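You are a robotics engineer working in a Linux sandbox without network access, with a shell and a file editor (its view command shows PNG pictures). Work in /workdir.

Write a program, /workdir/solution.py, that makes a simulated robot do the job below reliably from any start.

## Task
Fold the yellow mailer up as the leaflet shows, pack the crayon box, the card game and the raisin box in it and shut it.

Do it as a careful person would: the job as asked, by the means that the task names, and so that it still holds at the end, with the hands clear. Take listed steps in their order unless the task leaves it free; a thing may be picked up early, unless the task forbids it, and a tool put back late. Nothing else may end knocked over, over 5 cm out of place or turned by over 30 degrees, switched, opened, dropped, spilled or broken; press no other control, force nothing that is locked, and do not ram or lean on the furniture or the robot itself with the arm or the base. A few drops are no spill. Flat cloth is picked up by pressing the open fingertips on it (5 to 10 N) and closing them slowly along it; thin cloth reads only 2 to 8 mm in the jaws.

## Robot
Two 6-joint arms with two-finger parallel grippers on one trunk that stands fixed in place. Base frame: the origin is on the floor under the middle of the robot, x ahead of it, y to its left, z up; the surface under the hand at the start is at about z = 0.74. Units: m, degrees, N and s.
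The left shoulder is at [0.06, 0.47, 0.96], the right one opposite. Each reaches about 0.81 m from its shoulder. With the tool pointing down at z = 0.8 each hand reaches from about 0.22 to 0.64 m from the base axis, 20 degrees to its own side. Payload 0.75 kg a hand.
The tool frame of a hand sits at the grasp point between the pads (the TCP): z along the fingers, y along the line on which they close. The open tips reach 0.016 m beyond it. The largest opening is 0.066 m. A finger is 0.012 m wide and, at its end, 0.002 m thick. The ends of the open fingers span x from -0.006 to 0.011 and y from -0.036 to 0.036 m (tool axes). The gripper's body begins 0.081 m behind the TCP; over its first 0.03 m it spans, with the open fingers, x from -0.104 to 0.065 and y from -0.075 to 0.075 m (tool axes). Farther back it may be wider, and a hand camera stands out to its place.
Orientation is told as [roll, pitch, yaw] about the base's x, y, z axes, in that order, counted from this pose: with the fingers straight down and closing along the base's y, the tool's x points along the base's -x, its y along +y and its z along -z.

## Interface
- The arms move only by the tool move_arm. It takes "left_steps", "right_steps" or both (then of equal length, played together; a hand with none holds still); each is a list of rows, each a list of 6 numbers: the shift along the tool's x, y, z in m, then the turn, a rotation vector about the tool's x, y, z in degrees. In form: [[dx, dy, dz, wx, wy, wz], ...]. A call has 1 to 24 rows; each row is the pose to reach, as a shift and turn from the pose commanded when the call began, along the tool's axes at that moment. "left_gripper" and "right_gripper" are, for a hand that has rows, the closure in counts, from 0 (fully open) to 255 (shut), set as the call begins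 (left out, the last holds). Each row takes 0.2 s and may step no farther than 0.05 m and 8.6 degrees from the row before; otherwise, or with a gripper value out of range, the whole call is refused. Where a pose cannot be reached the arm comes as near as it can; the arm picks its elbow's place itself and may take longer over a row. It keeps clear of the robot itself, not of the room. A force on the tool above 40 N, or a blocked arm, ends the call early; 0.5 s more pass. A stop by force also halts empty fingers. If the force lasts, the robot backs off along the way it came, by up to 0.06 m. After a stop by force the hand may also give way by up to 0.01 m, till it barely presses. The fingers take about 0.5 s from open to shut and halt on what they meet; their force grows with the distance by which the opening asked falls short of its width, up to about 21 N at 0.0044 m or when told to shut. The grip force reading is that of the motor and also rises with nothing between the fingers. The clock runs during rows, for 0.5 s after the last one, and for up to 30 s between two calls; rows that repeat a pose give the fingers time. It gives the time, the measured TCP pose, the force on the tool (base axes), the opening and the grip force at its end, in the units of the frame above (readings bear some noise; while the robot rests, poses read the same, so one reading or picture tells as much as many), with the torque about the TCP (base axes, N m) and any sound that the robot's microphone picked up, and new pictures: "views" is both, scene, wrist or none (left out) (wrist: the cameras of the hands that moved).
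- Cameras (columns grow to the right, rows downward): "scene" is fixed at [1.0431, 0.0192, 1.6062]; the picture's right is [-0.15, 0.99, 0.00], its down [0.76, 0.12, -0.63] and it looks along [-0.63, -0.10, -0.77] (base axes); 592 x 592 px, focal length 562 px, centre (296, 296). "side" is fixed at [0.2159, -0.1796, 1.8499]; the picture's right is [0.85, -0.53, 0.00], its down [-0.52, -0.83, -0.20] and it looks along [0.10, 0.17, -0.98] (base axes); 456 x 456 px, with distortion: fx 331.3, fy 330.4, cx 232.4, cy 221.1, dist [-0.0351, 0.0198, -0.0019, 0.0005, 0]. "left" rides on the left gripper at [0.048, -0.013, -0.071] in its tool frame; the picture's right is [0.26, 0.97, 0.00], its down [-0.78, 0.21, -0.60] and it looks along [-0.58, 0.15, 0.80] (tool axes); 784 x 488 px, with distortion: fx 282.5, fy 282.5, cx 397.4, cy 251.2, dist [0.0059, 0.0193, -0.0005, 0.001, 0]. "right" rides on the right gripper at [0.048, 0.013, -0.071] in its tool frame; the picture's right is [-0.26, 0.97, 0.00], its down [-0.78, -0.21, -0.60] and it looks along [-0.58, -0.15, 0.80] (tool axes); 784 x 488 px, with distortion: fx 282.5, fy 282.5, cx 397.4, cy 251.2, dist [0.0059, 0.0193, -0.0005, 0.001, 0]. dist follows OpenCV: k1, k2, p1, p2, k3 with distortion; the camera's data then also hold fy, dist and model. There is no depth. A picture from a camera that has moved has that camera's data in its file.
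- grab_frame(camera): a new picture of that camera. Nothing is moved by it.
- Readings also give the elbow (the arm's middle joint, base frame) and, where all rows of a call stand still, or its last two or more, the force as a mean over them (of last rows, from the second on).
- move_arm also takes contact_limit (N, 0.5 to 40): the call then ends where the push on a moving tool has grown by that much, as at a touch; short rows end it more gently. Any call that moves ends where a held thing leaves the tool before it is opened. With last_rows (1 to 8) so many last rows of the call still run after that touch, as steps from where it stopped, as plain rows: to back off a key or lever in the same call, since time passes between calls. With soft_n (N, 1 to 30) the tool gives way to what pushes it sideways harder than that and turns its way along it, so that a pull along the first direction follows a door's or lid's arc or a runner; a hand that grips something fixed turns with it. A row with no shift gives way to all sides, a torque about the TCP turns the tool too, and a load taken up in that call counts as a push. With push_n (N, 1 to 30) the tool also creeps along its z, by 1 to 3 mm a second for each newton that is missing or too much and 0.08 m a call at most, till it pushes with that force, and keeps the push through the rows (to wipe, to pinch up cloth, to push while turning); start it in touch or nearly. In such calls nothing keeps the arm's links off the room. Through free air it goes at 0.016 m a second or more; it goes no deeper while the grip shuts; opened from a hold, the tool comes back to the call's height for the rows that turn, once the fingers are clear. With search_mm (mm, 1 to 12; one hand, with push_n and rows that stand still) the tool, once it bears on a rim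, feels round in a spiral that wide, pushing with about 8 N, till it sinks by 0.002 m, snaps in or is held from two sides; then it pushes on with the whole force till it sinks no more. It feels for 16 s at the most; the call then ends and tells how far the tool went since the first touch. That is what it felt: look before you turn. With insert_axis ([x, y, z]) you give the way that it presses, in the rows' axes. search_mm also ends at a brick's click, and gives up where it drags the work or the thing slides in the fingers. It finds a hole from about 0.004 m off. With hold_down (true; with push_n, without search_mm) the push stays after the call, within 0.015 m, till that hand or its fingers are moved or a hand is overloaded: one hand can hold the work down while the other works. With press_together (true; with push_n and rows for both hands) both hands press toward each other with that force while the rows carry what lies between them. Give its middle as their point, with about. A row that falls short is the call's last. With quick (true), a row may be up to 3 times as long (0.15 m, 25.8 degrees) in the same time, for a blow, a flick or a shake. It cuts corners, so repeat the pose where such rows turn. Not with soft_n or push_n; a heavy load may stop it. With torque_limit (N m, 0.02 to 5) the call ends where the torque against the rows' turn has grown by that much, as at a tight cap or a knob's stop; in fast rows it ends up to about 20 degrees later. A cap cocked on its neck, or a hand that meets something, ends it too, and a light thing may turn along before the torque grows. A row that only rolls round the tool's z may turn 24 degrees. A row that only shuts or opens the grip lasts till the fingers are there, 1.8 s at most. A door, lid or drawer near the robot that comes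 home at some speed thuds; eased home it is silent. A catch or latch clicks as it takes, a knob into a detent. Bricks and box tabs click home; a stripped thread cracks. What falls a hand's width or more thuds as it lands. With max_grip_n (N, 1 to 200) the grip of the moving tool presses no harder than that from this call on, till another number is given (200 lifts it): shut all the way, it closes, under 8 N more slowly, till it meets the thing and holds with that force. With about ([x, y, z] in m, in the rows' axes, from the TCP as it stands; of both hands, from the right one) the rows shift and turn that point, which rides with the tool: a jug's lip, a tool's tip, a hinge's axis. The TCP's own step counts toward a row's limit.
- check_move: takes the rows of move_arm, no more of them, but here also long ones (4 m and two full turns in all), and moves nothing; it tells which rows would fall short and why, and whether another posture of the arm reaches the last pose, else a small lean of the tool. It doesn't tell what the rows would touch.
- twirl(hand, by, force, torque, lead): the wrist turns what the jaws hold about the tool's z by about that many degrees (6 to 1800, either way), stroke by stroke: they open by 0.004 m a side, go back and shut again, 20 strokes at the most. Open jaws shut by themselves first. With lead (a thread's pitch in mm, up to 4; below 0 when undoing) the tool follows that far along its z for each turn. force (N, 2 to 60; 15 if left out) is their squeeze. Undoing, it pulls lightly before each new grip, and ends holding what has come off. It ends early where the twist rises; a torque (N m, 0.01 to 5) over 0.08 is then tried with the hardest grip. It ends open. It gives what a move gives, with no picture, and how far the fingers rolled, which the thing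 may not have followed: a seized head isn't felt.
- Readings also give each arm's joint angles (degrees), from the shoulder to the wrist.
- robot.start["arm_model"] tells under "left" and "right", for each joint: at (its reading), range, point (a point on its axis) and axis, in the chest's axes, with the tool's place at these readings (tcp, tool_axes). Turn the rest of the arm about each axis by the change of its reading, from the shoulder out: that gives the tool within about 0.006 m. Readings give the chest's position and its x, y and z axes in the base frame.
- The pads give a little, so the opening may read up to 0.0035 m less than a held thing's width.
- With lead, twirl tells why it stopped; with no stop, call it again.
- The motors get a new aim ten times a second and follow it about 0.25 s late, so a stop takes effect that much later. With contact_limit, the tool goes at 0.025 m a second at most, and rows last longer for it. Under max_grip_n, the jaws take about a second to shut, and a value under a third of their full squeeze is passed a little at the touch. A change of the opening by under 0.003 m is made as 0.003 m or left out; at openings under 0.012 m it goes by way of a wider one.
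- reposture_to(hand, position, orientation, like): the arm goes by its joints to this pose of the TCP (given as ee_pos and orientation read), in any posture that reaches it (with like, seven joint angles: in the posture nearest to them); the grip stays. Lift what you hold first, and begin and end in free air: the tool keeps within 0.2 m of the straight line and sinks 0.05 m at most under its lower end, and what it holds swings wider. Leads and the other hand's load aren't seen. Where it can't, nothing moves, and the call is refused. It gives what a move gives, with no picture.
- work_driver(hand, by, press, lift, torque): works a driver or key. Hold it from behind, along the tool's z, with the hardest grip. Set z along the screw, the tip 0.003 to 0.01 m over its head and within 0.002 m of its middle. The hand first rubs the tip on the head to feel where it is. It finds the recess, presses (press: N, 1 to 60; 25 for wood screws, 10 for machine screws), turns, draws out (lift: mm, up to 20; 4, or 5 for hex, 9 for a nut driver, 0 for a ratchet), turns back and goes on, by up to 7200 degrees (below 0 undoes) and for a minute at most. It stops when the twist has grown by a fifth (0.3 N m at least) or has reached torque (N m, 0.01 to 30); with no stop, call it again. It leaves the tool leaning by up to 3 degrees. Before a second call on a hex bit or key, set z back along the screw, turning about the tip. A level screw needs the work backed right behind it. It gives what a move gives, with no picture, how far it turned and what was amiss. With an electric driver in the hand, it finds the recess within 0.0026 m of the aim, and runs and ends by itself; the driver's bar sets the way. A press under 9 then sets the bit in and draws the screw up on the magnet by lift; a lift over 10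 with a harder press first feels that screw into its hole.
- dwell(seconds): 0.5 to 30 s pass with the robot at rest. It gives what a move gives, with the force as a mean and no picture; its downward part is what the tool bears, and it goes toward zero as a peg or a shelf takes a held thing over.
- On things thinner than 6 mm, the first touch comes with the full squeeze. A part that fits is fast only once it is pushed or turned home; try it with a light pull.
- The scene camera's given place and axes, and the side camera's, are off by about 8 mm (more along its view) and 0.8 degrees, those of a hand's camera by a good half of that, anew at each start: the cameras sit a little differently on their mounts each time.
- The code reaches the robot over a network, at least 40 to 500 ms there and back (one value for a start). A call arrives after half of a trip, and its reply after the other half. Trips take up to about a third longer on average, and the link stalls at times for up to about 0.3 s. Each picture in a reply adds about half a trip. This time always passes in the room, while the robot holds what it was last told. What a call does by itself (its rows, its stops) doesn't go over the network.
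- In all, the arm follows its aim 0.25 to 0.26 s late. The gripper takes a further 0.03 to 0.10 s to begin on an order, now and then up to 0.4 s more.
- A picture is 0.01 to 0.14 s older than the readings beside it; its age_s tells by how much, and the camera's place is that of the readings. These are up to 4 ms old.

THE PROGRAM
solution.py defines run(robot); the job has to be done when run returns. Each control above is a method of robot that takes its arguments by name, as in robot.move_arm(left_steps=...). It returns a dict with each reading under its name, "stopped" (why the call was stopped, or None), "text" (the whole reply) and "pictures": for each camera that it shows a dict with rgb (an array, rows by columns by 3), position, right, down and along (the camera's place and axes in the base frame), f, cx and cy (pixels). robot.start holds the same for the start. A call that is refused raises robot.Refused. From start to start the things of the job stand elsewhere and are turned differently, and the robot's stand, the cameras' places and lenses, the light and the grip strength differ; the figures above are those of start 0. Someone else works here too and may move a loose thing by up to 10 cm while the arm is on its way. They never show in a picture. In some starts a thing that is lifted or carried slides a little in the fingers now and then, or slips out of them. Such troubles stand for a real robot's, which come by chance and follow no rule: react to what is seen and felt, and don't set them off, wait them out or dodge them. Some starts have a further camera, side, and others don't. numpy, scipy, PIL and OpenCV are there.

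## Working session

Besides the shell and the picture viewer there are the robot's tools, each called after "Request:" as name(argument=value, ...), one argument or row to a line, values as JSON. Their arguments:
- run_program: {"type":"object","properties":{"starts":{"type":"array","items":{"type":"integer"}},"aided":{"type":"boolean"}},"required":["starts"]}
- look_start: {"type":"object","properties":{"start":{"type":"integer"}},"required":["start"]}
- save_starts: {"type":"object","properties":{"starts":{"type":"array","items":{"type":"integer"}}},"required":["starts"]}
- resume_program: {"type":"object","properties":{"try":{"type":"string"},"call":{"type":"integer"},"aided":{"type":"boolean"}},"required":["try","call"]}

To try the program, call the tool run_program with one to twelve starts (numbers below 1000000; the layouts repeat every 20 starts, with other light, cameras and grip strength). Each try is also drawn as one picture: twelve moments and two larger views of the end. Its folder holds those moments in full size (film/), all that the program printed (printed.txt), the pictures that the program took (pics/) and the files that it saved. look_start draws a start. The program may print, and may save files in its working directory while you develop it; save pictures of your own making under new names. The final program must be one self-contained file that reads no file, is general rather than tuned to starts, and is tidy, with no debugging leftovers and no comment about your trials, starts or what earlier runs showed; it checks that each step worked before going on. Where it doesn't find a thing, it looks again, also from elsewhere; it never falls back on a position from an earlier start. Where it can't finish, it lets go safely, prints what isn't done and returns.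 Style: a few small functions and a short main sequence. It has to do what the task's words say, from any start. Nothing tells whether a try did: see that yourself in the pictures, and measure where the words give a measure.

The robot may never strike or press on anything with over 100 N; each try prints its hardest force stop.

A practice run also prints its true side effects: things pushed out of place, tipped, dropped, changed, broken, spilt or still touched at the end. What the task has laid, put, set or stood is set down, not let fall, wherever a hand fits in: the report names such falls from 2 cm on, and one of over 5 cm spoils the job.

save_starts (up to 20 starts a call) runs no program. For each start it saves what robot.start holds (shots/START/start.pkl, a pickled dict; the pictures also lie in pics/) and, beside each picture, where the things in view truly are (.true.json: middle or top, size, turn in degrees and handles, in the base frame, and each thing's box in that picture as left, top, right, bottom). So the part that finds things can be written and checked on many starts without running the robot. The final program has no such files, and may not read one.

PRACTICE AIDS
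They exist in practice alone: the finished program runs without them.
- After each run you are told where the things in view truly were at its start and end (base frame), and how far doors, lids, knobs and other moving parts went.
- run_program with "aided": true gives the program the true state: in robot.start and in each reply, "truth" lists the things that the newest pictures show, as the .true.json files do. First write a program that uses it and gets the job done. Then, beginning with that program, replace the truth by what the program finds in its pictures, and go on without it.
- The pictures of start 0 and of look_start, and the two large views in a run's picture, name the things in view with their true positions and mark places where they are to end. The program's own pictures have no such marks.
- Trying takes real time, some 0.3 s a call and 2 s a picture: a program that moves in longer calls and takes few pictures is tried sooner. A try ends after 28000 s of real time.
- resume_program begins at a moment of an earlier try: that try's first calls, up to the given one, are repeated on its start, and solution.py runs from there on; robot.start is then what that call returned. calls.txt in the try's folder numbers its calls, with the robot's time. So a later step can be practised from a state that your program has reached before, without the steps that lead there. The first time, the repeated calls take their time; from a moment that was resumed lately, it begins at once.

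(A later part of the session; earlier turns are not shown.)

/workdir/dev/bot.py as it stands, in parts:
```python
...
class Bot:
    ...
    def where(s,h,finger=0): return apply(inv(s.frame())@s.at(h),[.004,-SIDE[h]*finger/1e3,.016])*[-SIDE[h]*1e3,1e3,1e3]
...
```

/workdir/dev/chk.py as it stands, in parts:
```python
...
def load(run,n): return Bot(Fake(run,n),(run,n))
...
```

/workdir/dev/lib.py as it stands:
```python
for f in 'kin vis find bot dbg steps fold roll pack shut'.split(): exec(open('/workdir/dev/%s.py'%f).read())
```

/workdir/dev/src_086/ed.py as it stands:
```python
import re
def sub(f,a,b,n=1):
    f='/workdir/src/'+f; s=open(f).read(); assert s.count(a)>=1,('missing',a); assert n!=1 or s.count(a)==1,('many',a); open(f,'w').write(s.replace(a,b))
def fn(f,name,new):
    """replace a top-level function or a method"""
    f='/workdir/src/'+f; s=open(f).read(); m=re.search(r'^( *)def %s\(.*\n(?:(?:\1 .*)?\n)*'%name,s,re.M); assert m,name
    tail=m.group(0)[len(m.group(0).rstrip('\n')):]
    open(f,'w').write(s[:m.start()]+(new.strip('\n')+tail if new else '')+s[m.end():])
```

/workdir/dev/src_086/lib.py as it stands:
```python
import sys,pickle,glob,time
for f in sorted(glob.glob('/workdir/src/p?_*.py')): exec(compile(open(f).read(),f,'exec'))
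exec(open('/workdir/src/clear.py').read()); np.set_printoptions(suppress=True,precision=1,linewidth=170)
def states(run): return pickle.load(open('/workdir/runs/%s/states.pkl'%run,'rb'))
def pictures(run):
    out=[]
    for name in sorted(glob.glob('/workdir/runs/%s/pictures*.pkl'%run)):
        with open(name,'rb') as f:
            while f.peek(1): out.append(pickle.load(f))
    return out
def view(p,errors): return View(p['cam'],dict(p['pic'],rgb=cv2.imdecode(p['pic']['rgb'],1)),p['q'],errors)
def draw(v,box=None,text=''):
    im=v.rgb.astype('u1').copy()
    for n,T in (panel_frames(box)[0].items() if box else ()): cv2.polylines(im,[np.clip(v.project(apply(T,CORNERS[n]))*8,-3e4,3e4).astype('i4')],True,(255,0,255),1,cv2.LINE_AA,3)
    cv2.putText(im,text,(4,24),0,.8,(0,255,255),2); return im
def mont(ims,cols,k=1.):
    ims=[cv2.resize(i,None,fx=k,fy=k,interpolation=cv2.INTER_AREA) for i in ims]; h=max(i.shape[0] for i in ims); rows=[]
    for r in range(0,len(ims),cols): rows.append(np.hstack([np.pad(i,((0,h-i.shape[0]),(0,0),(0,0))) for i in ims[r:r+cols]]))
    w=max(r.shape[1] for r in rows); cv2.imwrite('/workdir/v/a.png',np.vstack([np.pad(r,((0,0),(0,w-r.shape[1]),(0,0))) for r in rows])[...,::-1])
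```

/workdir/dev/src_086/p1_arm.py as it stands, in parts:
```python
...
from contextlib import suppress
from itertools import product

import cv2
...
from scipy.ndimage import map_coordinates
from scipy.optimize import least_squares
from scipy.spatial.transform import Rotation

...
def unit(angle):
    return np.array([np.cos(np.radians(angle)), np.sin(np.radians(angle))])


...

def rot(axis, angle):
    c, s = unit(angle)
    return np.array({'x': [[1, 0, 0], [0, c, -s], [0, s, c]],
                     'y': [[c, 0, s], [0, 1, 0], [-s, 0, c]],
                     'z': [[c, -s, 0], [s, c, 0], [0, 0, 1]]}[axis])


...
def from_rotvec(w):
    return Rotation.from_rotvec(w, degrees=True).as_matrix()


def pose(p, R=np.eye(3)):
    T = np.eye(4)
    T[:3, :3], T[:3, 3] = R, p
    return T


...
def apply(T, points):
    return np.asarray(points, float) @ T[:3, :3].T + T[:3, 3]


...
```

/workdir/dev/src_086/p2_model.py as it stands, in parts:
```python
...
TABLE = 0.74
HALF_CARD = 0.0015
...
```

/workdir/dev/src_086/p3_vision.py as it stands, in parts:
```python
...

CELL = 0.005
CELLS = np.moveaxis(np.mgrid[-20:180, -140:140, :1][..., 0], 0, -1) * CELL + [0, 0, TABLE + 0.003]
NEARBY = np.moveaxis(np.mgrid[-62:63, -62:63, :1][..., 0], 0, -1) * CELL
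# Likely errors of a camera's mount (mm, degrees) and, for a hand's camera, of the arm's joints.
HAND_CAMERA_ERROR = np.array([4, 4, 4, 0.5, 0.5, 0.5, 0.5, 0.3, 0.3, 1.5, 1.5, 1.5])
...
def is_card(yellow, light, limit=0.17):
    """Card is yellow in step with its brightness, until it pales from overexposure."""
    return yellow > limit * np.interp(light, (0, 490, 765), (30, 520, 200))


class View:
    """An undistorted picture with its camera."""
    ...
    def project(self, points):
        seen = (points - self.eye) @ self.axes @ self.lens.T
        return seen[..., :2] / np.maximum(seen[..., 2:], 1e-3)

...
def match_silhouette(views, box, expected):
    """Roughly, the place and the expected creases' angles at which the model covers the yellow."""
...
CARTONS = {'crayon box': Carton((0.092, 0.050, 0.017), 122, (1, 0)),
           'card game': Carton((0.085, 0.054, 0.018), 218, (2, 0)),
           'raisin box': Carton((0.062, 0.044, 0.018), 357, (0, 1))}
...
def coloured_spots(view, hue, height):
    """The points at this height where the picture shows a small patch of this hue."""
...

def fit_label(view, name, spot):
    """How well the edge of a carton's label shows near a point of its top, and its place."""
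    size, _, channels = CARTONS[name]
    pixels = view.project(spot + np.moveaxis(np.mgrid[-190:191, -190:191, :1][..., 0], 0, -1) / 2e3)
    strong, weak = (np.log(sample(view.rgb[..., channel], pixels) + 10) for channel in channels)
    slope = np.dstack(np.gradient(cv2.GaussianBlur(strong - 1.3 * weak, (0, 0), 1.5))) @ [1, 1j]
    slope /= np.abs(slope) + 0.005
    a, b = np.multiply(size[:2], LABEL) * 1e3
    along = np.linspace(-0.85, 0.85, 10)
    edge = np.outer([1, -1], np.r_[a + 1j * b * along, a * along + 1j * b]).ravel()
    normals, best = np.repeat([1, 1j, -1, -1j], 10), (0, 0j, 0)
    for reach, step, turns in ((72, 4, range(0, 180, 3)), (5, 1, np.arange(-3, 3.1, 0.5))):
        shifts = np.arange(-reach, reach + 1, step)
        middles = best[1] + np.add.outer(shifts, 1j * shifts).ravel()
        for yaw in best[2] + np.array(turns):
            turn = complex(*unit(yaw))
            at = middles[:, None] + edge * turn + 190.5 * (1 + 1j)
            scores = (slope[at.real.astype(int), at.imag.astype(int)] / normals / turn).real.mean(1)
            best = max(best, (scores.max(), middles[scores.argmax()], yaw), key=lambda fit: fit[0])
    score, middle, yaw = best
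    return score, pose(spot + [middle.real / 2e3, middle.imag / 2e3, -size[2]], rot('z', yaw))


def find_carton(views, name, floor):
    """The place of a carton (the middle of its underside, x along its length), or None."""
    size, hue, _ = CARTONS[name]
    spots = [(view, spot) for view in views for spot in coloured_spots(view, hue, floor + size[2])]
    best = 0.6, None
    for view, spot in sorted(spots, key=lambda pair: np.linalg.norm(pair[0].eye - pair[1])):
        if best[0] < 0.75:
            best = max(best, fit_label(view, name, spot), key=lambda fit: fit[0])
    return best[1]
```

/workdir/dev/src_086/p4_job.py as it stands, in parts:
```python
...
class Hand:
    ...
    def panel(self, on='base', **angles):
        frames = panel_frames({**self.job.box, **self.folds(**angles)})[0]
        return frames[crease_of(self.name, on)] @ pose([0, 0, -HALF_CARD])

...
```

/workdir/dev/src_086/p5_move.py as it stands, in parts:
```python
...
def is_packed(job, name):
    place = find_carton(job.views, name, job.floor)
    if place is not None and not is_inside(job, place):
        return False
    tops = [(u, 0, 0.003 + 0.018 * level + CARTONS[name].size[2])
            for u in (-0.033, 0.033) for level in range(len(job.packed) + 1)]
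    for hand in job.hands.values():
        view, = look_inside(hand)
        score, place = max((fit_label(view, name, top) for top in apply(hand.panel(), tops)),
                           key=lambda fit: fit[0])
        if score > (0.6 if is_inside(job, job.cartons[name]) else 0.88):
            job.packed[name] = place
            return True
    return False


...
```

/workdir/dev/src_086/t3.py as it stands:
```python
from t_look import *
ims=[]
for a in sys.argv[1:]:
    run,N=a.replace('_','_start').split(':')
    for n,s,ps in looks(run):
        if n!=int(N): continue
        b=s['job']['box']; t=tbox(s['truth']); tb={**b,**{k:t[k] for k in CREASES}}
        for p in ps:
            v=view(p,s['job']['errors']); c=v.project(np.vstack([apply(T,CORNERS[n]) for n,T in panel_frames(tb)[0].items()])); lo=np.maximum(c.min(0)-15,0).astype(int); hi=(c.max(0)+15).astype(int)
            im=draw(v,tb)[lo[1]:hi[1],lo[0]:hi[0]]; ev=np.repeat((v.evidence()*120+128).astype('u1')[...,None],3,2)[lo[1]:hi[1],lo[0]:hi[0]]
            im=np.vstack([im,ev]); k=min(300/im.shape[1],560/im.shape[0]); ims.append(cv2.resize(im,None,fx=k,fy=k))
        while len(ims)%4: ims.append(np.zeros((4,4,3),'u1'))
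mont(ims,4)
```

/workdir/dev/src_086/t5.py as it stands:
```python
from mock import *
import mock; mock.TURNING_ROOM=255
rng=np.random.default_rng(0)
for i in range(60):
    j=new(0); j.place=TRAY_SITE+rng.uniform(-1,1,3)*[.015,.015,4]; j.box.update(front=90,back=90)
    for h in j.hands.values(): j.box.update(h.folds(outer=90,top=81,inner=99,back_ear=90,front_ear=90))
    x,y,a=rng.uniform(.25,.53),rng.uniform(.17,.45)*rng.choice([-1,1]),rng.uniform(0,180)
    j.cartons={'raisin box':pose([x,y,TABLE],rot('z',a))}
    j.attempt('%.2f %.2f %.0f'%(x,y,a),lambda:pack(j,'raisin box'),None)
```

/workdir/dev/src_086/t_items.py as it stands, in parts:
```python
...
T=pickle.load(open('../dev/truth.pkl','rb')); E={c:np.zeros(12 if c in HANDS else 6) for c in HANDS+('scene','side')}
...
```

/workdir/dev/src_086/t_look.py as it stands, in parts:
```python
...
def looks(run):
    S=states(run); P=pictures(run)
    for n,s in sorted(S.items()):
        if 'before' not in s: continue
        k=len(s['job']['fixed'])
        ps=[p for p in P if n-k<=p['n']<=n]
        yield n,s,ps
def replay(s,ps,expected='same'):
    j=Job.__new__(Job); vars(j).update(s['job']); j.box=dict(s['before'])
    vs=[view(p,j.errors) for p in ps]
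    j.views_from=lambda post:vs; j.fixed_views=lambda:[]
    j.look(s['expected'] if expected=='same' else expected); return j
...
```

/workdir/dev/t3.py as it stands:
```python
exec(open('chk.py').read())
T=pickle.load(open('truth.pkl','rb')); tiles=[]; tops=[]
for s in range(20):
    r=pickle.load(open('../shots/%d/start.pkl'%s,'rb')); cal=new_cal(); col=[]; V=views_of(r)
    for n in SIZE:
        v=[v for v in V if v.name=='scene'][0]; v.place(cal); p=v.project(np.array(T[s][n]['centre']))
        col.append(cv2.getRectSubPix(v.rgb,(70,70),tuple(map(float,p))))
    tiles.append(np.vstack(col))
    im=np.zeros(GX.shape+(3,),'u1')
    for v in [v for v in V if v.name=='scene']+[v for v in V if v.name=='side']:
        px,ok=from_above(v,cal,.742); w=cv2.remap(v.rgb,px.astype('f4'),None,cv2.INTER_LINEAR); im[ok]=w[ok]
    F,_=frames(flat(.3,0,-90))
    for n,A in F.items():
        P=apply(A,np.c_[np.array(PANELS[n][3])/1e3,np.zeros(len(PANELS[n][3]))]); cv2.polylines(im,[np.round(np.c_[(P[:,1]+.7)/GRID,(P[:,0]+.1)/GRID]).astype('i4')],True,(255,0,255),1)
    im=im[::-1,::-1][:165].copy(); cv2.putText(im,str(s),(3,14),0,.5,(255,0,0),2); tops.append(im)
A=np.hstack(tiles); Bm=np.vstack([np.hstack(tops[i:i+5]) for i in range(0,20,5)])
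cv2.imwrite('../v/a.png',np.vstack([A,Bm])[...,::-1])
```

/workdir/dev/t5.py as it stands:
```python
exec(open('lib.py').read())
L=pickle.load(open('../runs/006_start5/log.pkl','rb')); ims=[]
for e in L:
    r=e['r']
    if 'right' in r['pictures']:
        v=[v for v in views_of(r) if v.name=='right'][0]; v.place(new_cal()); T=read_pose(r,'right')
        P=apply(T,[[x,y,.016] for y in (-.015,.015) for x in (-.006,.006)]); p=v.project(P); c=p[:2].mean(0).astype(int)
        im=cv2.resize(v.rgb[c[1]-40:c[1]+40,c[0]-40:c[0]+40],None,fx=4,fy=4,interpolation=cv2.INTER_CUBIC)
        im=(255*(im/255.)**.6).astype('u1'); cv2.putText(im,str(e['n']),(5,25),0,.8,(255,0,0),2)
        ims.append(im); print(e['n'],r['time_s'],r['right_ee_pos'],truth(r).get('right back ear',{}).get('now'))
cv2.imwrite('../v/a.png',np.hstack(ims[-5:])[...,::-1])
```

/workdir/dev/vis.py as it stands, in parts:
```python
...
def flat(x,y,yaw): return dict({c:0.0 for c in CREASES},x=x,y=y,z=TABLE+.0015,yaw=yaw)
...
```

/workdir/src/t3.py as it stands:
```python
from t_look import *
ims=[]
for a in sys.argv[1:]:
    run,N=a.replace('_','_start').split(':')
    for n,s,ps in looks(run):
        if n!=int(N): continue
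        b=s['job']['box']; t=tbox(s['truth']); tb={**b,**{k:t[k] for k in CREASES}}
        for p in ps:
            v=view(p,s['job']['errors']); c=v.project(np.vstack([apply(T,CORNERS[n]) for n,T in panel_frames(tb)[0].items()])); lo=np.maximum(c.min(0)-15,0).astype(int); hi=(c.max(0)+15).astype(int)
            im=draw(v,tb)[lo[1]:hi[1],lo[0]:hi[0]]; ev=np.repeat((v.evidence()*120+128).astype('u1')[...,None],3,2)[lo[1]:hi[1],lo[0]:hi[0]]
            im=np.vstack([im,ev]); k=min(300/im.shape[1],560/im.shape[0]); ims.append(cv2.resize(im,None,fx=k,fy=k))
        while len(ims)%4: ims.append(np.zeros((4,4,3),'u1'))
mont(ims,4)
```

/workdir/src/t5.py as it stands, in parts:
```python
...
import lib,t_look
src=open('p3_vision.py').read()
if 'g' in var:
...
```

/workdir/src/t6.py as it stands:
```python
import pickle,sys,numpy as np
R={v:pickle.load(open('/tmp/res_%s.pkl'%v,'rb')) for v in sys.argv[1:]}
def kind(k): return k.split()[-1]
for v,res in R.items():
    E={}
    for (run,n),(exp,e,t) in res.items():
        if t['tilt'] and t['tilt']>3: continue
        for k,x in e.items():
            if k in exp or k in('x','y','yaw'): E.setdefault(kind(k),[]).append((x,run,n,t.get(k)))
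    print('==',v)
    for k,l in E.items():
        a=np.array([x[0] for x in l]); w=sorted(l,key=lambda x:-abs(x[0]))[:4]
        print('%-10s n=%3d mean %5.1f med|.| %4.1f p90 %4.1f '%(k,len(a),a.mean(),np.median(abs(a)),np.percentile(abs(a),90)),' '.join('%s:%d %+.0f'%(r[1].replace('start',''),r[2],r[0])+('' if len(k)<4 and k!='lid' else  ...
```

```bash
cd /workdir/src; python t6.py o g; R="086_24 086_18 086_19 086_25 086_26 086_32 086_33 085_1 085_10 085_14 085_15"; nohup python t5.py gy $R > /tmp/gy.out 2>&1 &
```

```text
== o
x          n=349 mean  -1.7 med|.|  2.1 p90  4.2  085_1:778 -6 085_1:725 -6 085_1:769 -6 085_1:635 -6
y          n=349 mean  -0.9 med|.|  1.2 p90  5.2  085_10:473 -8 085_10:261 -8 085_10:653 -8 085_10:438 -8
yaw        n=349 mean   0.0 med|.|  0.3 p90  0.8  085_10:363 -1 085_10:285 -1 085_15:442 -1 085_10:298 -1
back_ear   n= 68 mean   2.1 med|.|  2.7 p90  4.1  086_25:135 +5(96) 086_25:157 +5(86) 085_14:140 +5(94) 086_24:137 +5(87)
back       n= 43 mean  -0.3 med|.|  0.4 p90  0.7  086_33:477 -1(90) 086_19:457 -1(86) 085_1:456 -1(91) 085_15:475 -1(91)
lid        n= 63 mean  -1.1 med|.|  1.9 p90  5.9  085_15:689 -7(92) 085_15:671 -6(92) 085_15:662 -6(91) 085_10:662 -6(92)
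front_ear  n= 76 mean   3.5 med|.|  2.1 p90  7.6  086_24:250 +43(-39) 086_24:274 +36(-39) 085_10:261 -30(10) 086_24:250 +29(-40)
front      n= 38 mean  -3.9 med|.|  2.3 p90  9.0  086_24:250 -36(95) 086_24:274 -34(95) 086_24:226 -17(90) 086_24:298 -10(95)
inner      n= 65 mean   1.3 med|.|  0.8 p90  2.5  086_25:358 +16(2) 086_25:291 +4(6) 085_15:310 +4(9) 086_32:361 +4(9)
outer      n= 42 mean  -1.0 med|.|  0.4 p90  1.3  085_1:433 -41(86) 086_32:445 -2(18) 085_14:378 -2(12) 086_25:385 -1(17)
tuck       n= 28 mean  -0.5 med|.|  0.5 p90  2.0  085_15:680 -7(88) 086_32:609 -3(56) 086_18:569 -2(56) 086_25:564 +2(55)
wing       n= 24 mean   3.3 med|.|  2.8 p90  5.8  085_14:595 +7(94) 086_33:635 +6(96) 085_1:686 +6(96) 086_25:603 +5(98)
== g
x          n=349 mean  -1.7 med|.|  2.1 p90  4.2  085_1:778 -6 085_1:769 -6 085_1:635 -6 085_1:725 -6
y          n=349 mean  -0.9 med|.|  1.2 p90  5.1  085_10:473 -8 085_10:261 -8 085_10:438 -8 085_10:653 -8
yaw        n=349 mean   0.0 med|.|  0.3 p90  0.8  085_10:363 -1 085_10:285 -1 085_15:442 -1 085_10:298 -1
back_ear   n= 68 mean   2.1 med|.|  2.7 p90  4.1  086_25:135 +5(96) 085_1:161 +5(87) 086_24:137 +5(87) 085_14:140 +5(94)
back       n= 43 mean  -0.3 med|.|  0.4 p90  0.7  086_33:477 -1(90) 086_19:457 -1(86) 085_1:456 -1(91) 085_15:475 -1(91)
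lid        n= 63 mean  -1.3 med|.|  1.9 p90  6.0  085_15:671 -7(92) 085_15:689 -6(92) 085_15:680 -6(92) 085_15:662 -6(91)
front_ear  n= 76 mean   0.9 med|.|  1.5 p90  3.1  085_10:261 -28(10) 086_33:302 +5(-27) 086_33:302 +5(-27) 085_10:261 -4(0)
front      n= 38 mean  -0.7 med|.|  2.2 p90  3.1  086_33:302 -4(91) 086_18:242 -4(20) 086_24:274 +3(95) 086_25:199 -3(8)
inner      n= 65 mean   1.3 med|.|  0.8 p90  2.7  086_25:358 +16(2) 086_25:291 +4(6) 085_15:310 +4(9) 086_32:361 +4(9)
outer      n= 42 mean  -1.0 med|.|  0.4 p90  1.4  085_1:433 -40(86) 086_32:445 -2(18) 085_14:378 -2(12) 085_10:438 -1(11)
tuck       n= 28 mean  -0.4 med|.|  0.5 p90  1.8  086_32:609 -3(56) 086_18:569 -3(56) 085_15:588 -2(55) 086_25:564 +2(55)
wing       n= 24 mean   6.9 med|.|  2.9 p90  6.3  085_1:660 +89(24) 085_14:595 +7(94) 085_1:686 +6(96) 086_33:635 +6(96)
```

```bash
cd /workdir/src; ./lg 085_1 | cut -c1-200 | tail -22; python t3.py 085_1:660 085_10:261
```

```text
384 creasing left wall -> front=81(88) back=42(43) LO=10(10) LT=59(61) LI=14(12) (388,4,-91)
410 locking right wall -> front=80(88) back=86(86) (390,5,-89)
429   MISHAP fingers are caught ['roll_side', 'wrap_side'] -> front=84(88) back=92(92) RO=46(86) RT=50(58) RI=21(13) (385,11,-93)
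433 locking right wall -> front=88(88) back=90(91) RO=90(90) RT=81(80) RI=99(99) (379,11,-95)
456 locking left wall
456 squaring tray -> front=85(88) back=90(90) (406,3,-90) -> front=87(89) back=89(90) LO=90(90) LT=81(81) LI=99(98) (410,0,-91)
497 packing crayon box
499   MISHAP crayon box is not where it was ['pack', 'carry', 'pick_up'] -> front=87(89) back=89(90) (410,0,-91)
503 packing crayon box -> front=87(89) back=89(90) (410,0,-92)
521 packing card game -> front=87(89) back=89(90) (410,-2,-91)
557 packing raisin box -> front=88(89) back=89(90) (410,-2,-91)
581 tuck -> front=88(89) back=88(91) lid=7(1) tuck=52(54) (426,-4,-90)
596 squaring tray -> front=87(89) back=87(91) (405,-2,-91)
609 right wing -> front=87(89) back=87(91) lid=8(1) RW=27(21) (398,-7,-96)
635 right wing -> front=89(89) back=91(91) lid=2(1) RW=25(24) (390,-11,-101)
660 right wing -> front=89(89) back=87(89) lid=3(-1) RW=100(96) (392,-11,-102)
686 squaring tray -> front=87(89) back=88(89) (404,-3,-91)
699 left wing -> front=86(89) back=89(91) lid=4(1) LW=27(24) (398,4,-85)
725 left wing -> front=86(89) back=88(89) lid=0(-1) LW=98(97) (398,3,-85)
750 lid -> front=87(89) back=92(91) lid=84(91) tuck=90(88) (403,8,-84)
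769 lid -> front=87(89) back=92(91) lid=90(92) tuck=86(88) (405,8,-84)
778 end t=2025 real=3473 cpu=137
```

View /workdir/v/a.png

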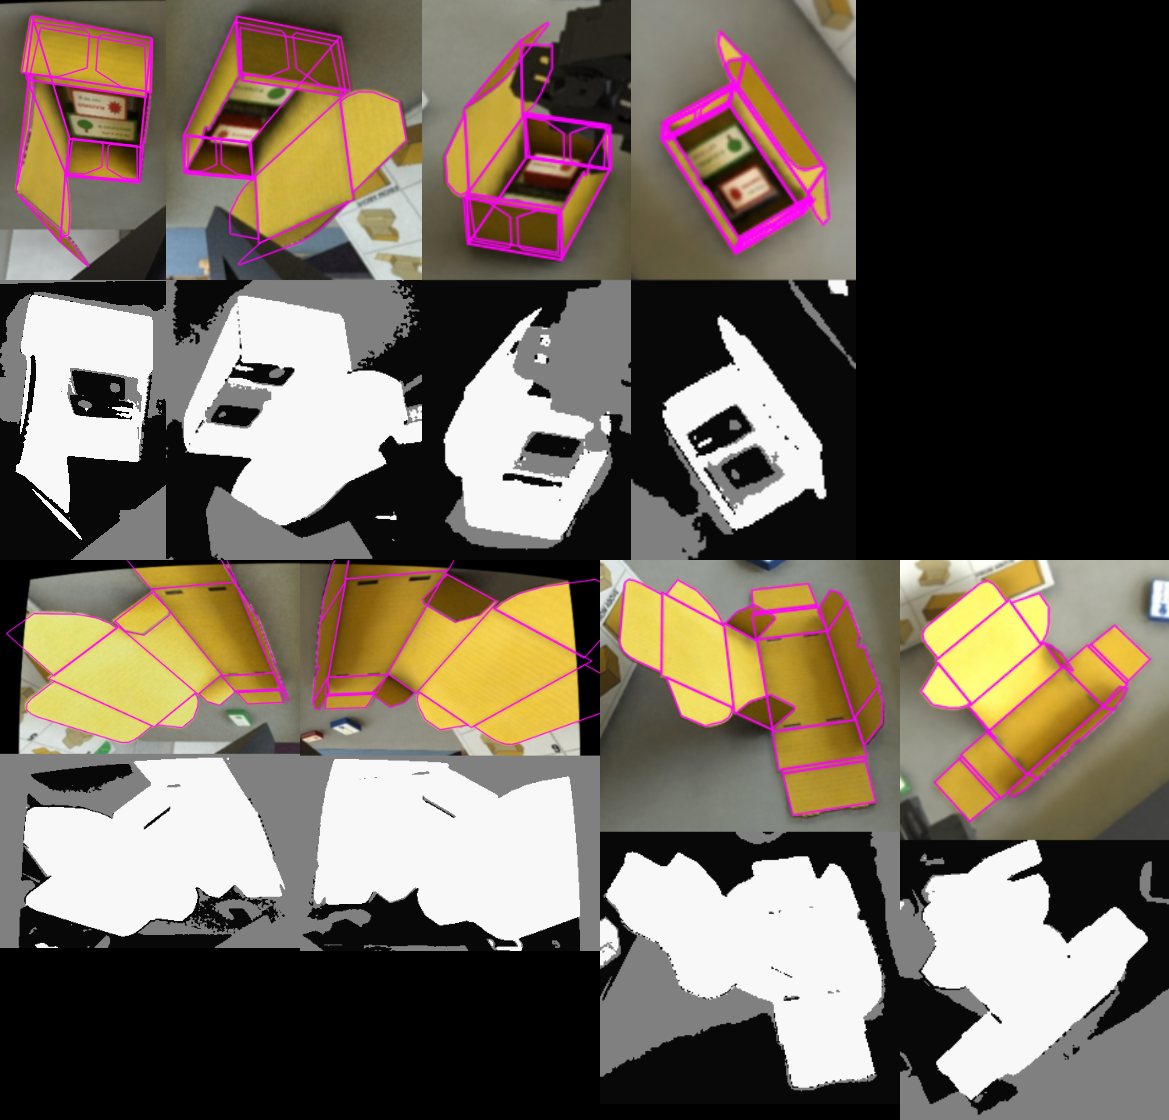

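```bash
cd /workdir/src; python - <<'EOF'
from t_look import *
import lib
r=pickle.load(open('/tmp/res_g.pkl','rb'))
for n in (635,660): print({k:round(v) for k,v in r['085_start1',n][1].items()})
def evidence(self):
    card = is_card(self.yellow, self.light)
    usual = np.median(self.light[card]) if card.any() else 270
    return np.where(card, 1, -np.clip((self.light / usual - 0.3) / 0.45, 0, 1)).astype('f4')
View.evidence=evidence
for n,s,ps in looks('085_start1'):
    if n!=660: continue
    s['job']['locked'].update(front=89.5,back=90)
    vs=[view(p,s['job']['errors']) for p in ps]
    for lid in (0,3,8):
        b=match_silhouette(vs,{**s['before'],**s['job']['locked'],'lid':lid},s['expected']); print({k:round(b[k],3) for k in ('x','y','yaw','lid','right wing')},s['expected'])
    ims=[np.repeat((v.evidence()*120+128).astype('u1')[...,None],3,2) for v in vs]
    for v,im in zip(vs,ims): v.rgb=im
    mont([draw(v,b) for v in vs],2,0.8)
EOF
```

```text
{'front': 0, 'back': -1, 'lid': 3, 'tuck': 1, 'left front_ear': 0, 'left back_ear': 0, 'left wing': 0, 'left outer': 0, 'right front_ear': 0, 'right back_ear': 0, 'right wing': 3, 'right outer': 0, 'left inner': 1, 'right inner': 1, 'x': -6, 'y': 1, 'yaw': 1}
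{'front': 0, 'back': -1, 'lid': 2, 'tuck': -3, 'left front_ear': 0, 'left back_ear': 0, 'left wing': 0, 'left outer': 0, 'right front_ear': 0, 'right back_ear': 0, 'right wing': 89, 'right outer': 0, 'left inner': 1, 'right inner': 1, 'x': -5, 'y': 0, 'yaw': 0}
{'x': np.float64(0.387), 'y': np.float64(-0.011), 'yaw': np.float64(-101.199), 'lid': np.float64(3.0), 'right wing': np.float64(98.7)} {'right wing': 98, 'lid': 0}
{'x': np.float64(0.387), 'y': np.float64(-0.011), 'yaw': np.float64(-101.199), 'lid': np.float64(3.0), 'right wing': np.float64(98.7)} {'right wing': 98, 'lid': 0}
{'x': np.float64(0.387), 'y': np.float64(-0.011), 'yaw': np.float64(-101.199), 'lid': np.float64(3.0), 'right wing': np.float64(98.7)} {'right wing': 98, 'lid': 0}
```

View /workdir/v/a.png

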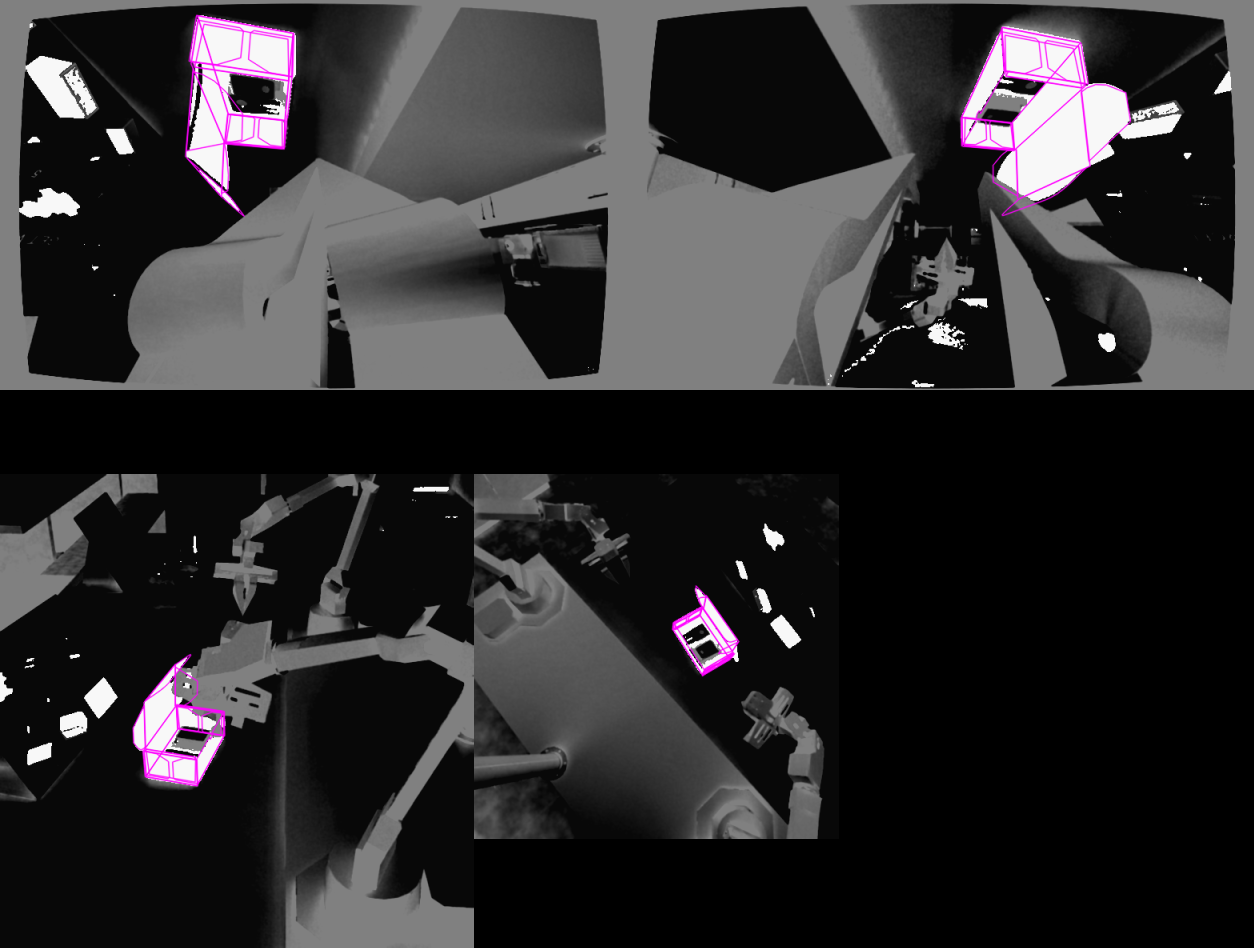

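```bash
cd /workdir/src; cat mock.py clear.py t_items.py; cat mocklay.py | head -60
```

```text
# offline run with an ideal robot: checks reach and the clearance of free moves
import sys,pickle,glob
for f in sorted(glob.glob('/workdir/src/p?_*.py')): exec(compile(open(f).read(),f,'exec'))
exec(open('/workdir/src/clear.py').read())
TR=pickle.load(open('/workdir/dev/truth.pkl','rb'))
class Fake:
    class Refused(Exception): pass
    def __init__(s,n): s.start=pickle.load(open('/workdir/shots/%d/start.pkl'%n,'rb'))
Arms.joints=lambda s,h,_j=Arms.joints:_j(s,h) if s.arm[h].target is None else s.arm[h].target
N=[0,0]; W=dict(left=66,right=66); SEEN={}
def _call(s,name,**k):
    N[0]+=1; N[1]+=k.get('seconds',0); return dict(stopped=None,text='',pictures={})
Arms.call=_call
Arms.opening=lambda s,h:W[h]
def _jaws(s,h,o,**k):
    W[h]=o if k.get('max_grip_n')!=8 else 50
    
Arms.jaws=_jaws
def _pinch(s,what): W[s.name]=2
Hand.pinch=_pinch
check_hold=lambda *a:None
def who():
    f=sys._getframe(2); n=[]
    while f: n.append(f.f_code.co_name); f=f.f_back
    return '<'.join([x for x in n if x not in('move','fly','<lambda>','attempt','<listcomp>','crease')][:3])
def _move(s,ways,grip=None,push=None,step=30,turn=5.5,rest=1,by_joints=False,free=False,views=None,**o):
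    paths=s.plan(ways,step/1e3,turn,by_joints); W.update(grip or {}); w=who(); s.clicks+=2*(o.get('max_grip_n')==4); N[0]+=1; N[1]+=.2*len(list(paths.values())[0])+.8
    for h,p in paths.items():
        m=np.minimum(np.array(p)-LIMITS[0],LIMITS[1]-np.array(p)).min(0)
        if m.min()<8: note(w,'%s.j%d'%(h[0],m.argmin()),m.min())
        if not by_joints and np.abs(np.diff(p,axis=0)).max()>25: note(w,h[0]+'.jump',-np.abs(np.diff(p,axis=0)).max())
        if not by_joints and min(q[4] for q in p)<0: note(w,h[0]+'.neg',min(q[4] for q in p))
    for i in range(1,len(list(paths.values())[0])):
        P={h:fk(h,paths[h][i] if h in paths else s.arm[h].target) for h in HANDS}
        for k,d in gaps(P,W,JOB.box,[h for h in paths if not JOB.hands[h].bearing] if free or w.startswith('withdraw') else []).items():
            if d<(20 if k=='hands' else 8) and not(i<3 and w.startswith('withdraw')): note(w,k,d)
        if not free:
            for k,d in gaps(P,W,JOB.box,list(paths),('tip','fing')).items():
                if d<8: note(w,k,d)
    for h,p in paths.items(): s.arm[h].target=p[-1]
    return dict(pictures={})
def note(w,k,d): SEEN.setdefault(w,{}); SEEN[w][k]=min(SEEN[w].get(k,1e9),d)
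Arms.move=_move; Arms.renew_command=lambda s,h:None
def _attempt(s,what,action,done,expected=None,tries=3,keeper=None):
    try: action()
    except Mishap as m: print('!!',what,m,sys.exc_info()[2].tb_next.tb_next and __import__('traceback').extract_tb(sys.exc_info()[2])[2:4])
    s.box.update(expected or {}); s.box.update(s.locked)
    for h in sorted(s.hands.values(),key=lambda h:h.bearing):
        try: h.withdraw()
        except Mishap as m: print('!! withdraw',what,m)
    s.look(expected)
    if SEEN: print(what,'|',' | '.join(w.split('<fold_tray')[0]+': '+' '.join('%s=%.0f'%kv for kv in v.items()) for w,v in SEEN.items()))
    SEEN.clear()
Job.attempt=_attempt
def _look(s,e=None): s.box.update(e or {}); s.box.update(s.locked); s.views_from(LOOKOUT)
Job.look=_look
find_carton=lambda v,n,f:JOB.cartons.get(n)
def new(n=0,site=(.3,0,-90)):
    global JOB
    JOB=Job(Fake(n)); JOB.site=np.array(site,float); JOB.box=flat_blank(*site); JOB.leaflet=CELLS[...,0]>.65
    JOB.cartons={k:pose([x,y,TABLE],rot('z',20)) for k,(x,y) in zip(CARTONS,((.35,.38),(.3,-.38),(.45,-.38)))}; JOB.look(); SEEN.clear(); return JOB
if __name__=='__main__':
    j=new(0,eval(sys.argv[1]) if len(sys.argv)>1 else (.3,0,-90)); fold_tray(j); j.box['x']-=.02
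    for n in CARTONS: j.attempt(n,lambda:pack(j,n),None); j.packed[n]=pose([j.box['x'],j.box['y']+(.033 if n[1]=='r' else -.033),TABLE]); j.cartons.pop(n)
    close_up(j); print(N)
from scipy.spatial import cKDTree
def _box(x,y,z,d=10):
    g=np.stack(np.meshgrid(*[np.linspace(a,b,max(2,int((b-a)/d)+1)) for a,b in (x,y,z)]),-1).reshape(-1,3)
    return g[(np.isclose(g,[x[0],y[0],z[0]])|np.isclose(g,[x[1],y[1],z[1]])).any(1)]
import functools
@functools.lru_cache(None)
def hand_parts(h,w):
    w=w/2; f=[]
    for z in np.arange(16,-81,-6):
        a=min(6+.38*(16-z),27); t=min(2+.31*(16-z),24)
        f+=[(x+3*(z>0),s*(w+y),z) for x in np.linspace(-a,a,5) for y in (0,t) for s in (1,-1)]
    f=np.array(f)
    P={'tip':f[f[:,2]>-14],'fing':f[f[:,2]<=-14],'rail':_box((-35,35),(-75,75),(-111,-81)),'d405':_box((-104,-35),(-23,23),(-125,-81)),
       'cam':_box((32,65),(-13*SIDE[h]-15,-13*SIDE[h]+15),(-95,-64)),'wrist':_box((-35,35),(-35,35),(-235,-111),14)}
    return np.vstack(list(P.values()))/1e3,np.concatenate([[k]*len(v) for k,v in P.items()])
_G=np.argwhere(COVER[::4,::4]>=0)[:,::-1]*4; _GL=COVER[_G[:,1],_G[:,0]]
def abbr(n): return ''.join(w[0] for w in n.replace('_',' ').split()).upper() if ' ' in n else n
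@functools.lru_cache(4)
def card_tree(items):
    C=np.zeros((len(_G),3))
    for i,T in enumerate(panel_frames(dict(items))[0].values()): C[_GL==i]=apply(T,np.c_[(_G[_GL==i]-300)/1e3,np.zeros((_GL==i).sum())])
    return cKDTree(C)
def gaps(poses,W,box,free=HANDS,skip=()):
    out={}; P={}
    for h,T in poses.items():
        p,names=hand_parts(h,round(W[h])); P[h]=p=apply(T,p)
        out[h[0]+'~plate']=np.hypot(np.maximum(p[:,0]-.175,0),np.maximum(p[:,2]-.833,0)).min()*1e3
        if h in free:
            d,i=card_tree(tuple(box.items())).query(p,distance_upper_bound=.015); d[np.isin(names,skip)]=np.inf; j=d.argmin()
            if d[j]<1: out['%s.%s~%s'%(h[0],names[j],abbr(list(PANELS)[_GL[i[j]]]))]=d[j]*1e3
    if len(P)==2: out['hands']=cKDTree(P['left']).query(P['right'],distance_upper_bound=.03)[0].min()*1e3
    return out
def near(h,T,box,w=0,lim=.02,skip=('base',)):
    p,names=hand_parts(h,w); d,i=card_tree(tuple(box.items())).query(apply(T,p),distance_upper_bound=lim); out={}
    for k in np.argsort(-d):
        if d[k]<1 and list(PANELS)[_GL[i[k]]] not in skip: out[names[k]+'~'+abbr(list(PANELS)[_GL[i[k]]])]=round(d[k]*1e3)
    return out
for f in ('p1_arm','p2_model','p3_vision'): exec(open('/workdir/src/%s.py'%f).read())
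import pickle,time
T=pickle.load(open('../dev/truth.pkl','rb')); E={c:np.zeros(12 if c in HANDS else 6) for c in HANDS+('scene','side')}
t0=time.time(); k=0; tiles=[]
for s in range(20):
    r=pickle.load(open('../shots/%d/start.pkl'%s,'rb')); V=[View(c,p,None,E) for c,p in r['pictures'].items()]; out=[]
    for n in CARTONS:
        o=[]
        for v in V:
            for p in coloured_spots(v,CARTONS[n].hue,.758):
                c,P=fit_label(v,n,p); k+=1
                o.append((c,v.name[:2],np.hypot(*(P[:2,3]-T[s][n]['centre'][:2]))*1e3,wrap(np.degrees(np.arctan2(P[1,0],P[0,0]))-T[s][n]['yaw'],180)))
                if .33<c<.66:
                    q=v.project(P[:3,3]); kk=v.lens[0,0]/((P[:3,3]-v.eye)@v.axes[:,2])*.085; M=np.array([[50/kk,0,50-50/kk*q[0]],[0,50/kk,50-50/kk*q[1]]])
                    im=cv2.warpAffine(v.rgb,M,(100,100)).astype('u1'); h=v.project(apply(P,np.array([[-.5,-.5,1],[.5,-.5,1],[.5,.5,1],[-.5,.5,1]])*CARTONS[n].size))
                    cv2.polylines(im,[(h@M[:,:2].T+M[:,2]).astype('i4')],True,(255,0,255)); cv2.putText(im,'%d%s %.2f'%(s,v.name[:2],c),(0,10),0,.35,(255,255,0)); tiles.append((c,im))
        o.sort(reverse=True); bad=[x for x in o if x[2]>55]
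        out.append((' %.2f %s d%.0f a%.0f'%o[0] if o else ' none')+(' BAD%.2f'%bad[0][0] if bad else ''))
    print(s,'|'.join(out))
print(k,(time.time()-t0)/k,len(tiles))
tiles=[t for c,t in sorted(tiles,key=lambda x:x[0])][:84]; tiles+=[tiles[0]*0]*(-len(tiles)%14)
cv2.imwrite('../v/a.png',np.vstack([np.hstack(tiles[i:i+14]) for i in range(0,len(tiles),14)])[...,::-1])
# offline check of lay_out and of the packing grips on all layouts
exec(open('/workdir/src/mock.py').read().split("if __name__")[0])
import os
if not os.path.exists('leaf.pkl'):
    pickle.dump([find_leaflet([View('scene',Fake(n).start['pictures']['scene'],None,{'scene':np.zeros(6)})]*6) for n in range(20)],open('leaf.pkl','wb'))
LEAF=pickle.load(open('leaf.pkl','rb')); gaps=lambda *a:{}; LOG=[]
def _attempt(s,what,action,done,expected=None,tries=3):
    for i in range(tries):
        if done(): return
        try: action(); LOG.append(what.split()[2][:4])
        except Mishap as m: LOG.append('!!%s'%m); return
        s.look()
    LOG.append('!!'+what)
Job.attempt=_attempt; Job.survey=lambda s:None
ims=[]; rng=np.random.default_rng(int(sys.argv[1]) if len(sys.argv)>1 else 0); K=len(sys.argv)>1
for n in range(20):
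    j=new(n); t=TR[n]; m=t['yellow mailer']; j.box=flat_blank(*m['centre'][:2],m['yaw']); j.leaflet=LEAF[n]; LOG.clear()
    j.cartons={k:pose([*(t[k]['centre'][:2]+K*rng.uniform(-.02,.02,2)),TABLE],rot('z',t[k]['yaw']+K*rng.uniform(0,180))) for k in CARTONS}
    im=np.zeros(j.leaflet.shape+(3,),'u1'); im[j.leaflet]=255; im[blank_cells(*j.place)]=(90,70,0)
    for k,p in j.cartons.items(): im[carton_cells(k,p)]=(110,0,0)
    lay_out(j); im[blank_cells(*j.place)]=(255,200,0)
    for k,p in j.cartons.items(): im[carton_cells(k,p)]=(0,255,0)
    j.box.update(x=.39,y=0,yaw=-90,front=90,back=90)
    for h in j.hands.values(): j.box.update(h.folds(outer=90,top=90,inner=90,front_ear=90,back_ear=90))
    for k in CARTONS:
        try: pack(j,k)
        except Mishap as m: LOG.append("!!pack %s %s"%(m,[(x.name,x.lineno) for x in __import__("traceback").extract_tb(sys.exc_info()[2])][1:5]))
        j.cartons.pop(k); j.look()
    print(n,j.site.round(2).tolist(),*LOG); im=np.ascontiguousarray(im[50:180,20:260]); cv2.putText(im,str(n),(2,125),0,.6,(0,255,255),2); ims.append(im)
cv2.imwrite('/workdir/v/a.png',np.vstack([np.hstack(ims[i:i+4]) for i in range(0,20,4)])[...,::-1])
```

```bash
cd /workdir/src; python - <<'EOF'
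from ed import *
fn('p3_vision.py','evidence','''
    def evidence(self):
        """1 where the picture shows card, -1 where it plainly does not, 0 where it is too dark."""
        card = is_card(self.yellow, self.light)
        usual = np.median(self.light[card]) if card.any() else 270
        return np.where(card, 1, np.interp(self.light / usual, (0.3, 0.75), (0, -1))).astype('f4')
''')
sub('p3_vision.py','''def fit_label(view, name, spot):
    """How well the edge of a carton's label shows near a point of its top, and its place."""
    size, _, channels = CARTONS[name]
    pixels = view.project(spot + np.moveaxis(np.mgrid[-190:191, -190:191, :1][..., 0], 0, -1) / 2e3)
''','''def fit_label(view, name, top):
    """How well the edge of a carton's label shows in the plane of this pose, and its place."""
    size, _, channels = CARTONS[name]
    pixels = view.project(apply(top, grid(-190, 191, -190, 191) / 2e3))
''')
sub('p3_vision.py',"return score, pose(spot + [middle.real / 2e3, middle.imag / 2e3, -size[2]], rot('z', yaw))","return score, top @ pose([middle.real / 2e3, middle.imag / 2e3, -size[2]], rot('z', yaw))")
sub('p3_vision.py',"best = max(best, fit_label(view, name, spot), key=lambda fit: fit[0])\n    return best[1]\n",'''best = max(best, fit_label(view, name, pose(spot)), key=lambda fit: fit[0])
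    return best[1]


def find_propped(view, name, floor):
    """From close by, the place of a carton that lies partly or wholly on another, or None."""
    def fit(guess):
        *tilt, lift = guess
        spots = coloured_spots(view, hue, floor + size[2] + lift / 1e3)
        return fit_label(view, name, pose(spots[0], from_rotvec([*tilt, 0]))) if spots else (0, None)

    size, hue, _ = CARTONS[name]
    guesses = [(0, 0, 18)] + [(*18 * unit(angle), 9) for angle in range(0, 360, 30)]
    for step in (4, 4, 4, 2, 2, 2, 1, 1, 0):
        best = max(guesses, key=lambda guess: fit(guess)[0])
        guesses = best + step * np.vstack([np.eye(4, 3, -1), -np.eye(3)])
    score, place = fit(best)
    return place if score > 0.75 else None
''')
sub('p3_vision.py','''CELL = 0.005
CELLS = np.moveaxis(np.mgrid[-20:180, -140:140, :1][..., 0], 0, -1) * CELL + [0, 0, TABLE + 0.003]
NEARBY = np.moveaxis(np.mgrid[-62:63, -62:63, :1][..., 0], 0, -1) * CELL
''','''CELL = 0.005
CELLS = grid(-20, 180, -140, 140) * CELL + [0, 0, TABLE + 0.003]
NEARBY = grid(-62, 63, -62, 63) * CELL
''')
sub('p1_arm.py','''def rot(axis, angle):''','''def grid(x_from, x_to, y_from, y_to):
    return np.moveaxis(np.mgrid[x_from:x_to, y_from:y_to, :1][..., 0], 0, -1)


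def rot(axis, angle):''')
sub('p5_move.py',"max((fit_label(view, name, top) for top in apply(hand.panel(), tops)),","max((fit_label(view, name, hand.panel() @ pose(top)) for top in tops),")
sub('p1_arm.py',"from itertools import product\n","")
sub('p1_arm.py',"from scipy.optimize import least_squares\n","")
sub('lib.py',"import sys,pickle,glob,time\n","import sys,pickle,glob,time\nfrom itertools import product\n")
sub('t_items.py',"fit_label(v,n,p)","fit_label(v,n,pose(p))")
EOF
grep -n "product\|least_squares" p?_*.py; python - <<'EOF'
from lib import *
S=states('086_start23'); P=pictures('086_start23')
err=S[78]['job']['errors']; floor=S[78]['job']['box']['z']-HALF_CARD
ims=[]
for p in P:
    if p['n'] in (60,61,66,68,79,80,85,86,91,92) and p['cam']=='right':
        v=view(p,err); t0=time.time(); flat=find_carton([v],'card game',floor); T=find_propped(v,'card game',floor)
        t=p['items']['card game']
        print(p['n'],'flat',None if flat is None else flat[:3,3]*1e3,'prop',None if T is None else (apply(T,[0,0,.009])*1e3,np.degrees(np.arccos(T[2,2])).round(),np.degrees(np.arctan2(T[1,0],T[0,0])).round()),t['centre'],t['yaw'],t['tilt'],'%.1fs'%(time.time()-t0))
EOF
```

```text
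60 flat [ 408.6 -280.   740.6] prop (array([ 407.8, -279.8,  752.5]), np.float64(6.0), np.float64(49.0)) [0.413, -0.28, 0.749] 49.0 0 4.9s
61 flat [ 435.  -229.5  740.6] prop (array([ 432.3, -231.5,  754.6]), np.float64(8.0), np.float64(51.0)) [0.44, -0.228, 0.749] 50.0 0 4.7s
68 flat [ 446.  -211.6  740.6] prop (array([ 446.7, -212.1,  753.4]), np.float64(9.0), np.float64(49.0)) [0.449, -0.211, 0.749] 50.0 0 4.2s
79 flat [ 451.7 -273.1  740.6] prop (array([ 451. , -274.9,  757.9]), np.float64(21.0), np.float64(54.0)) [0.455, -0.274, 0.758] 53.0 21 4.7s
80 flat None prop (array([ 451. , -275.2,  757.3]), np.float64(21.0), np.float64(54.0)) [0.455, -0.274, 0.758] 53.0 21 4.7s
85 flat [ 451.9 -273.6  740.6] prop (array([ 451.6, -275.2,  757.9]), np.float64(22.0), np.float64(53.0)) [0.455, -0.274, 0.758] 53.0 21 4.5s
86 flat None prop (array([ 451.2, -274.9,  757.3]), np.float64(21.0), np.float64(54.0)) [0.455, -0.274, 0.758] 53.0 21 4.6s
91 flat [ 451.2 -272.9  740.6] prop (array([ 451.3, -275.5,  758.7]), np.float64(24.0), np.float64(53.0)) [0.455, -0.274, 0.758] 53.0 21 4.3s
92 flat None prop (array([ 451.1, -275. ,  757.3]), np.float64(21.0), np.float64(54.0)) [0.455, -0.274, 0.758] 53.0 21 4.5s
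```

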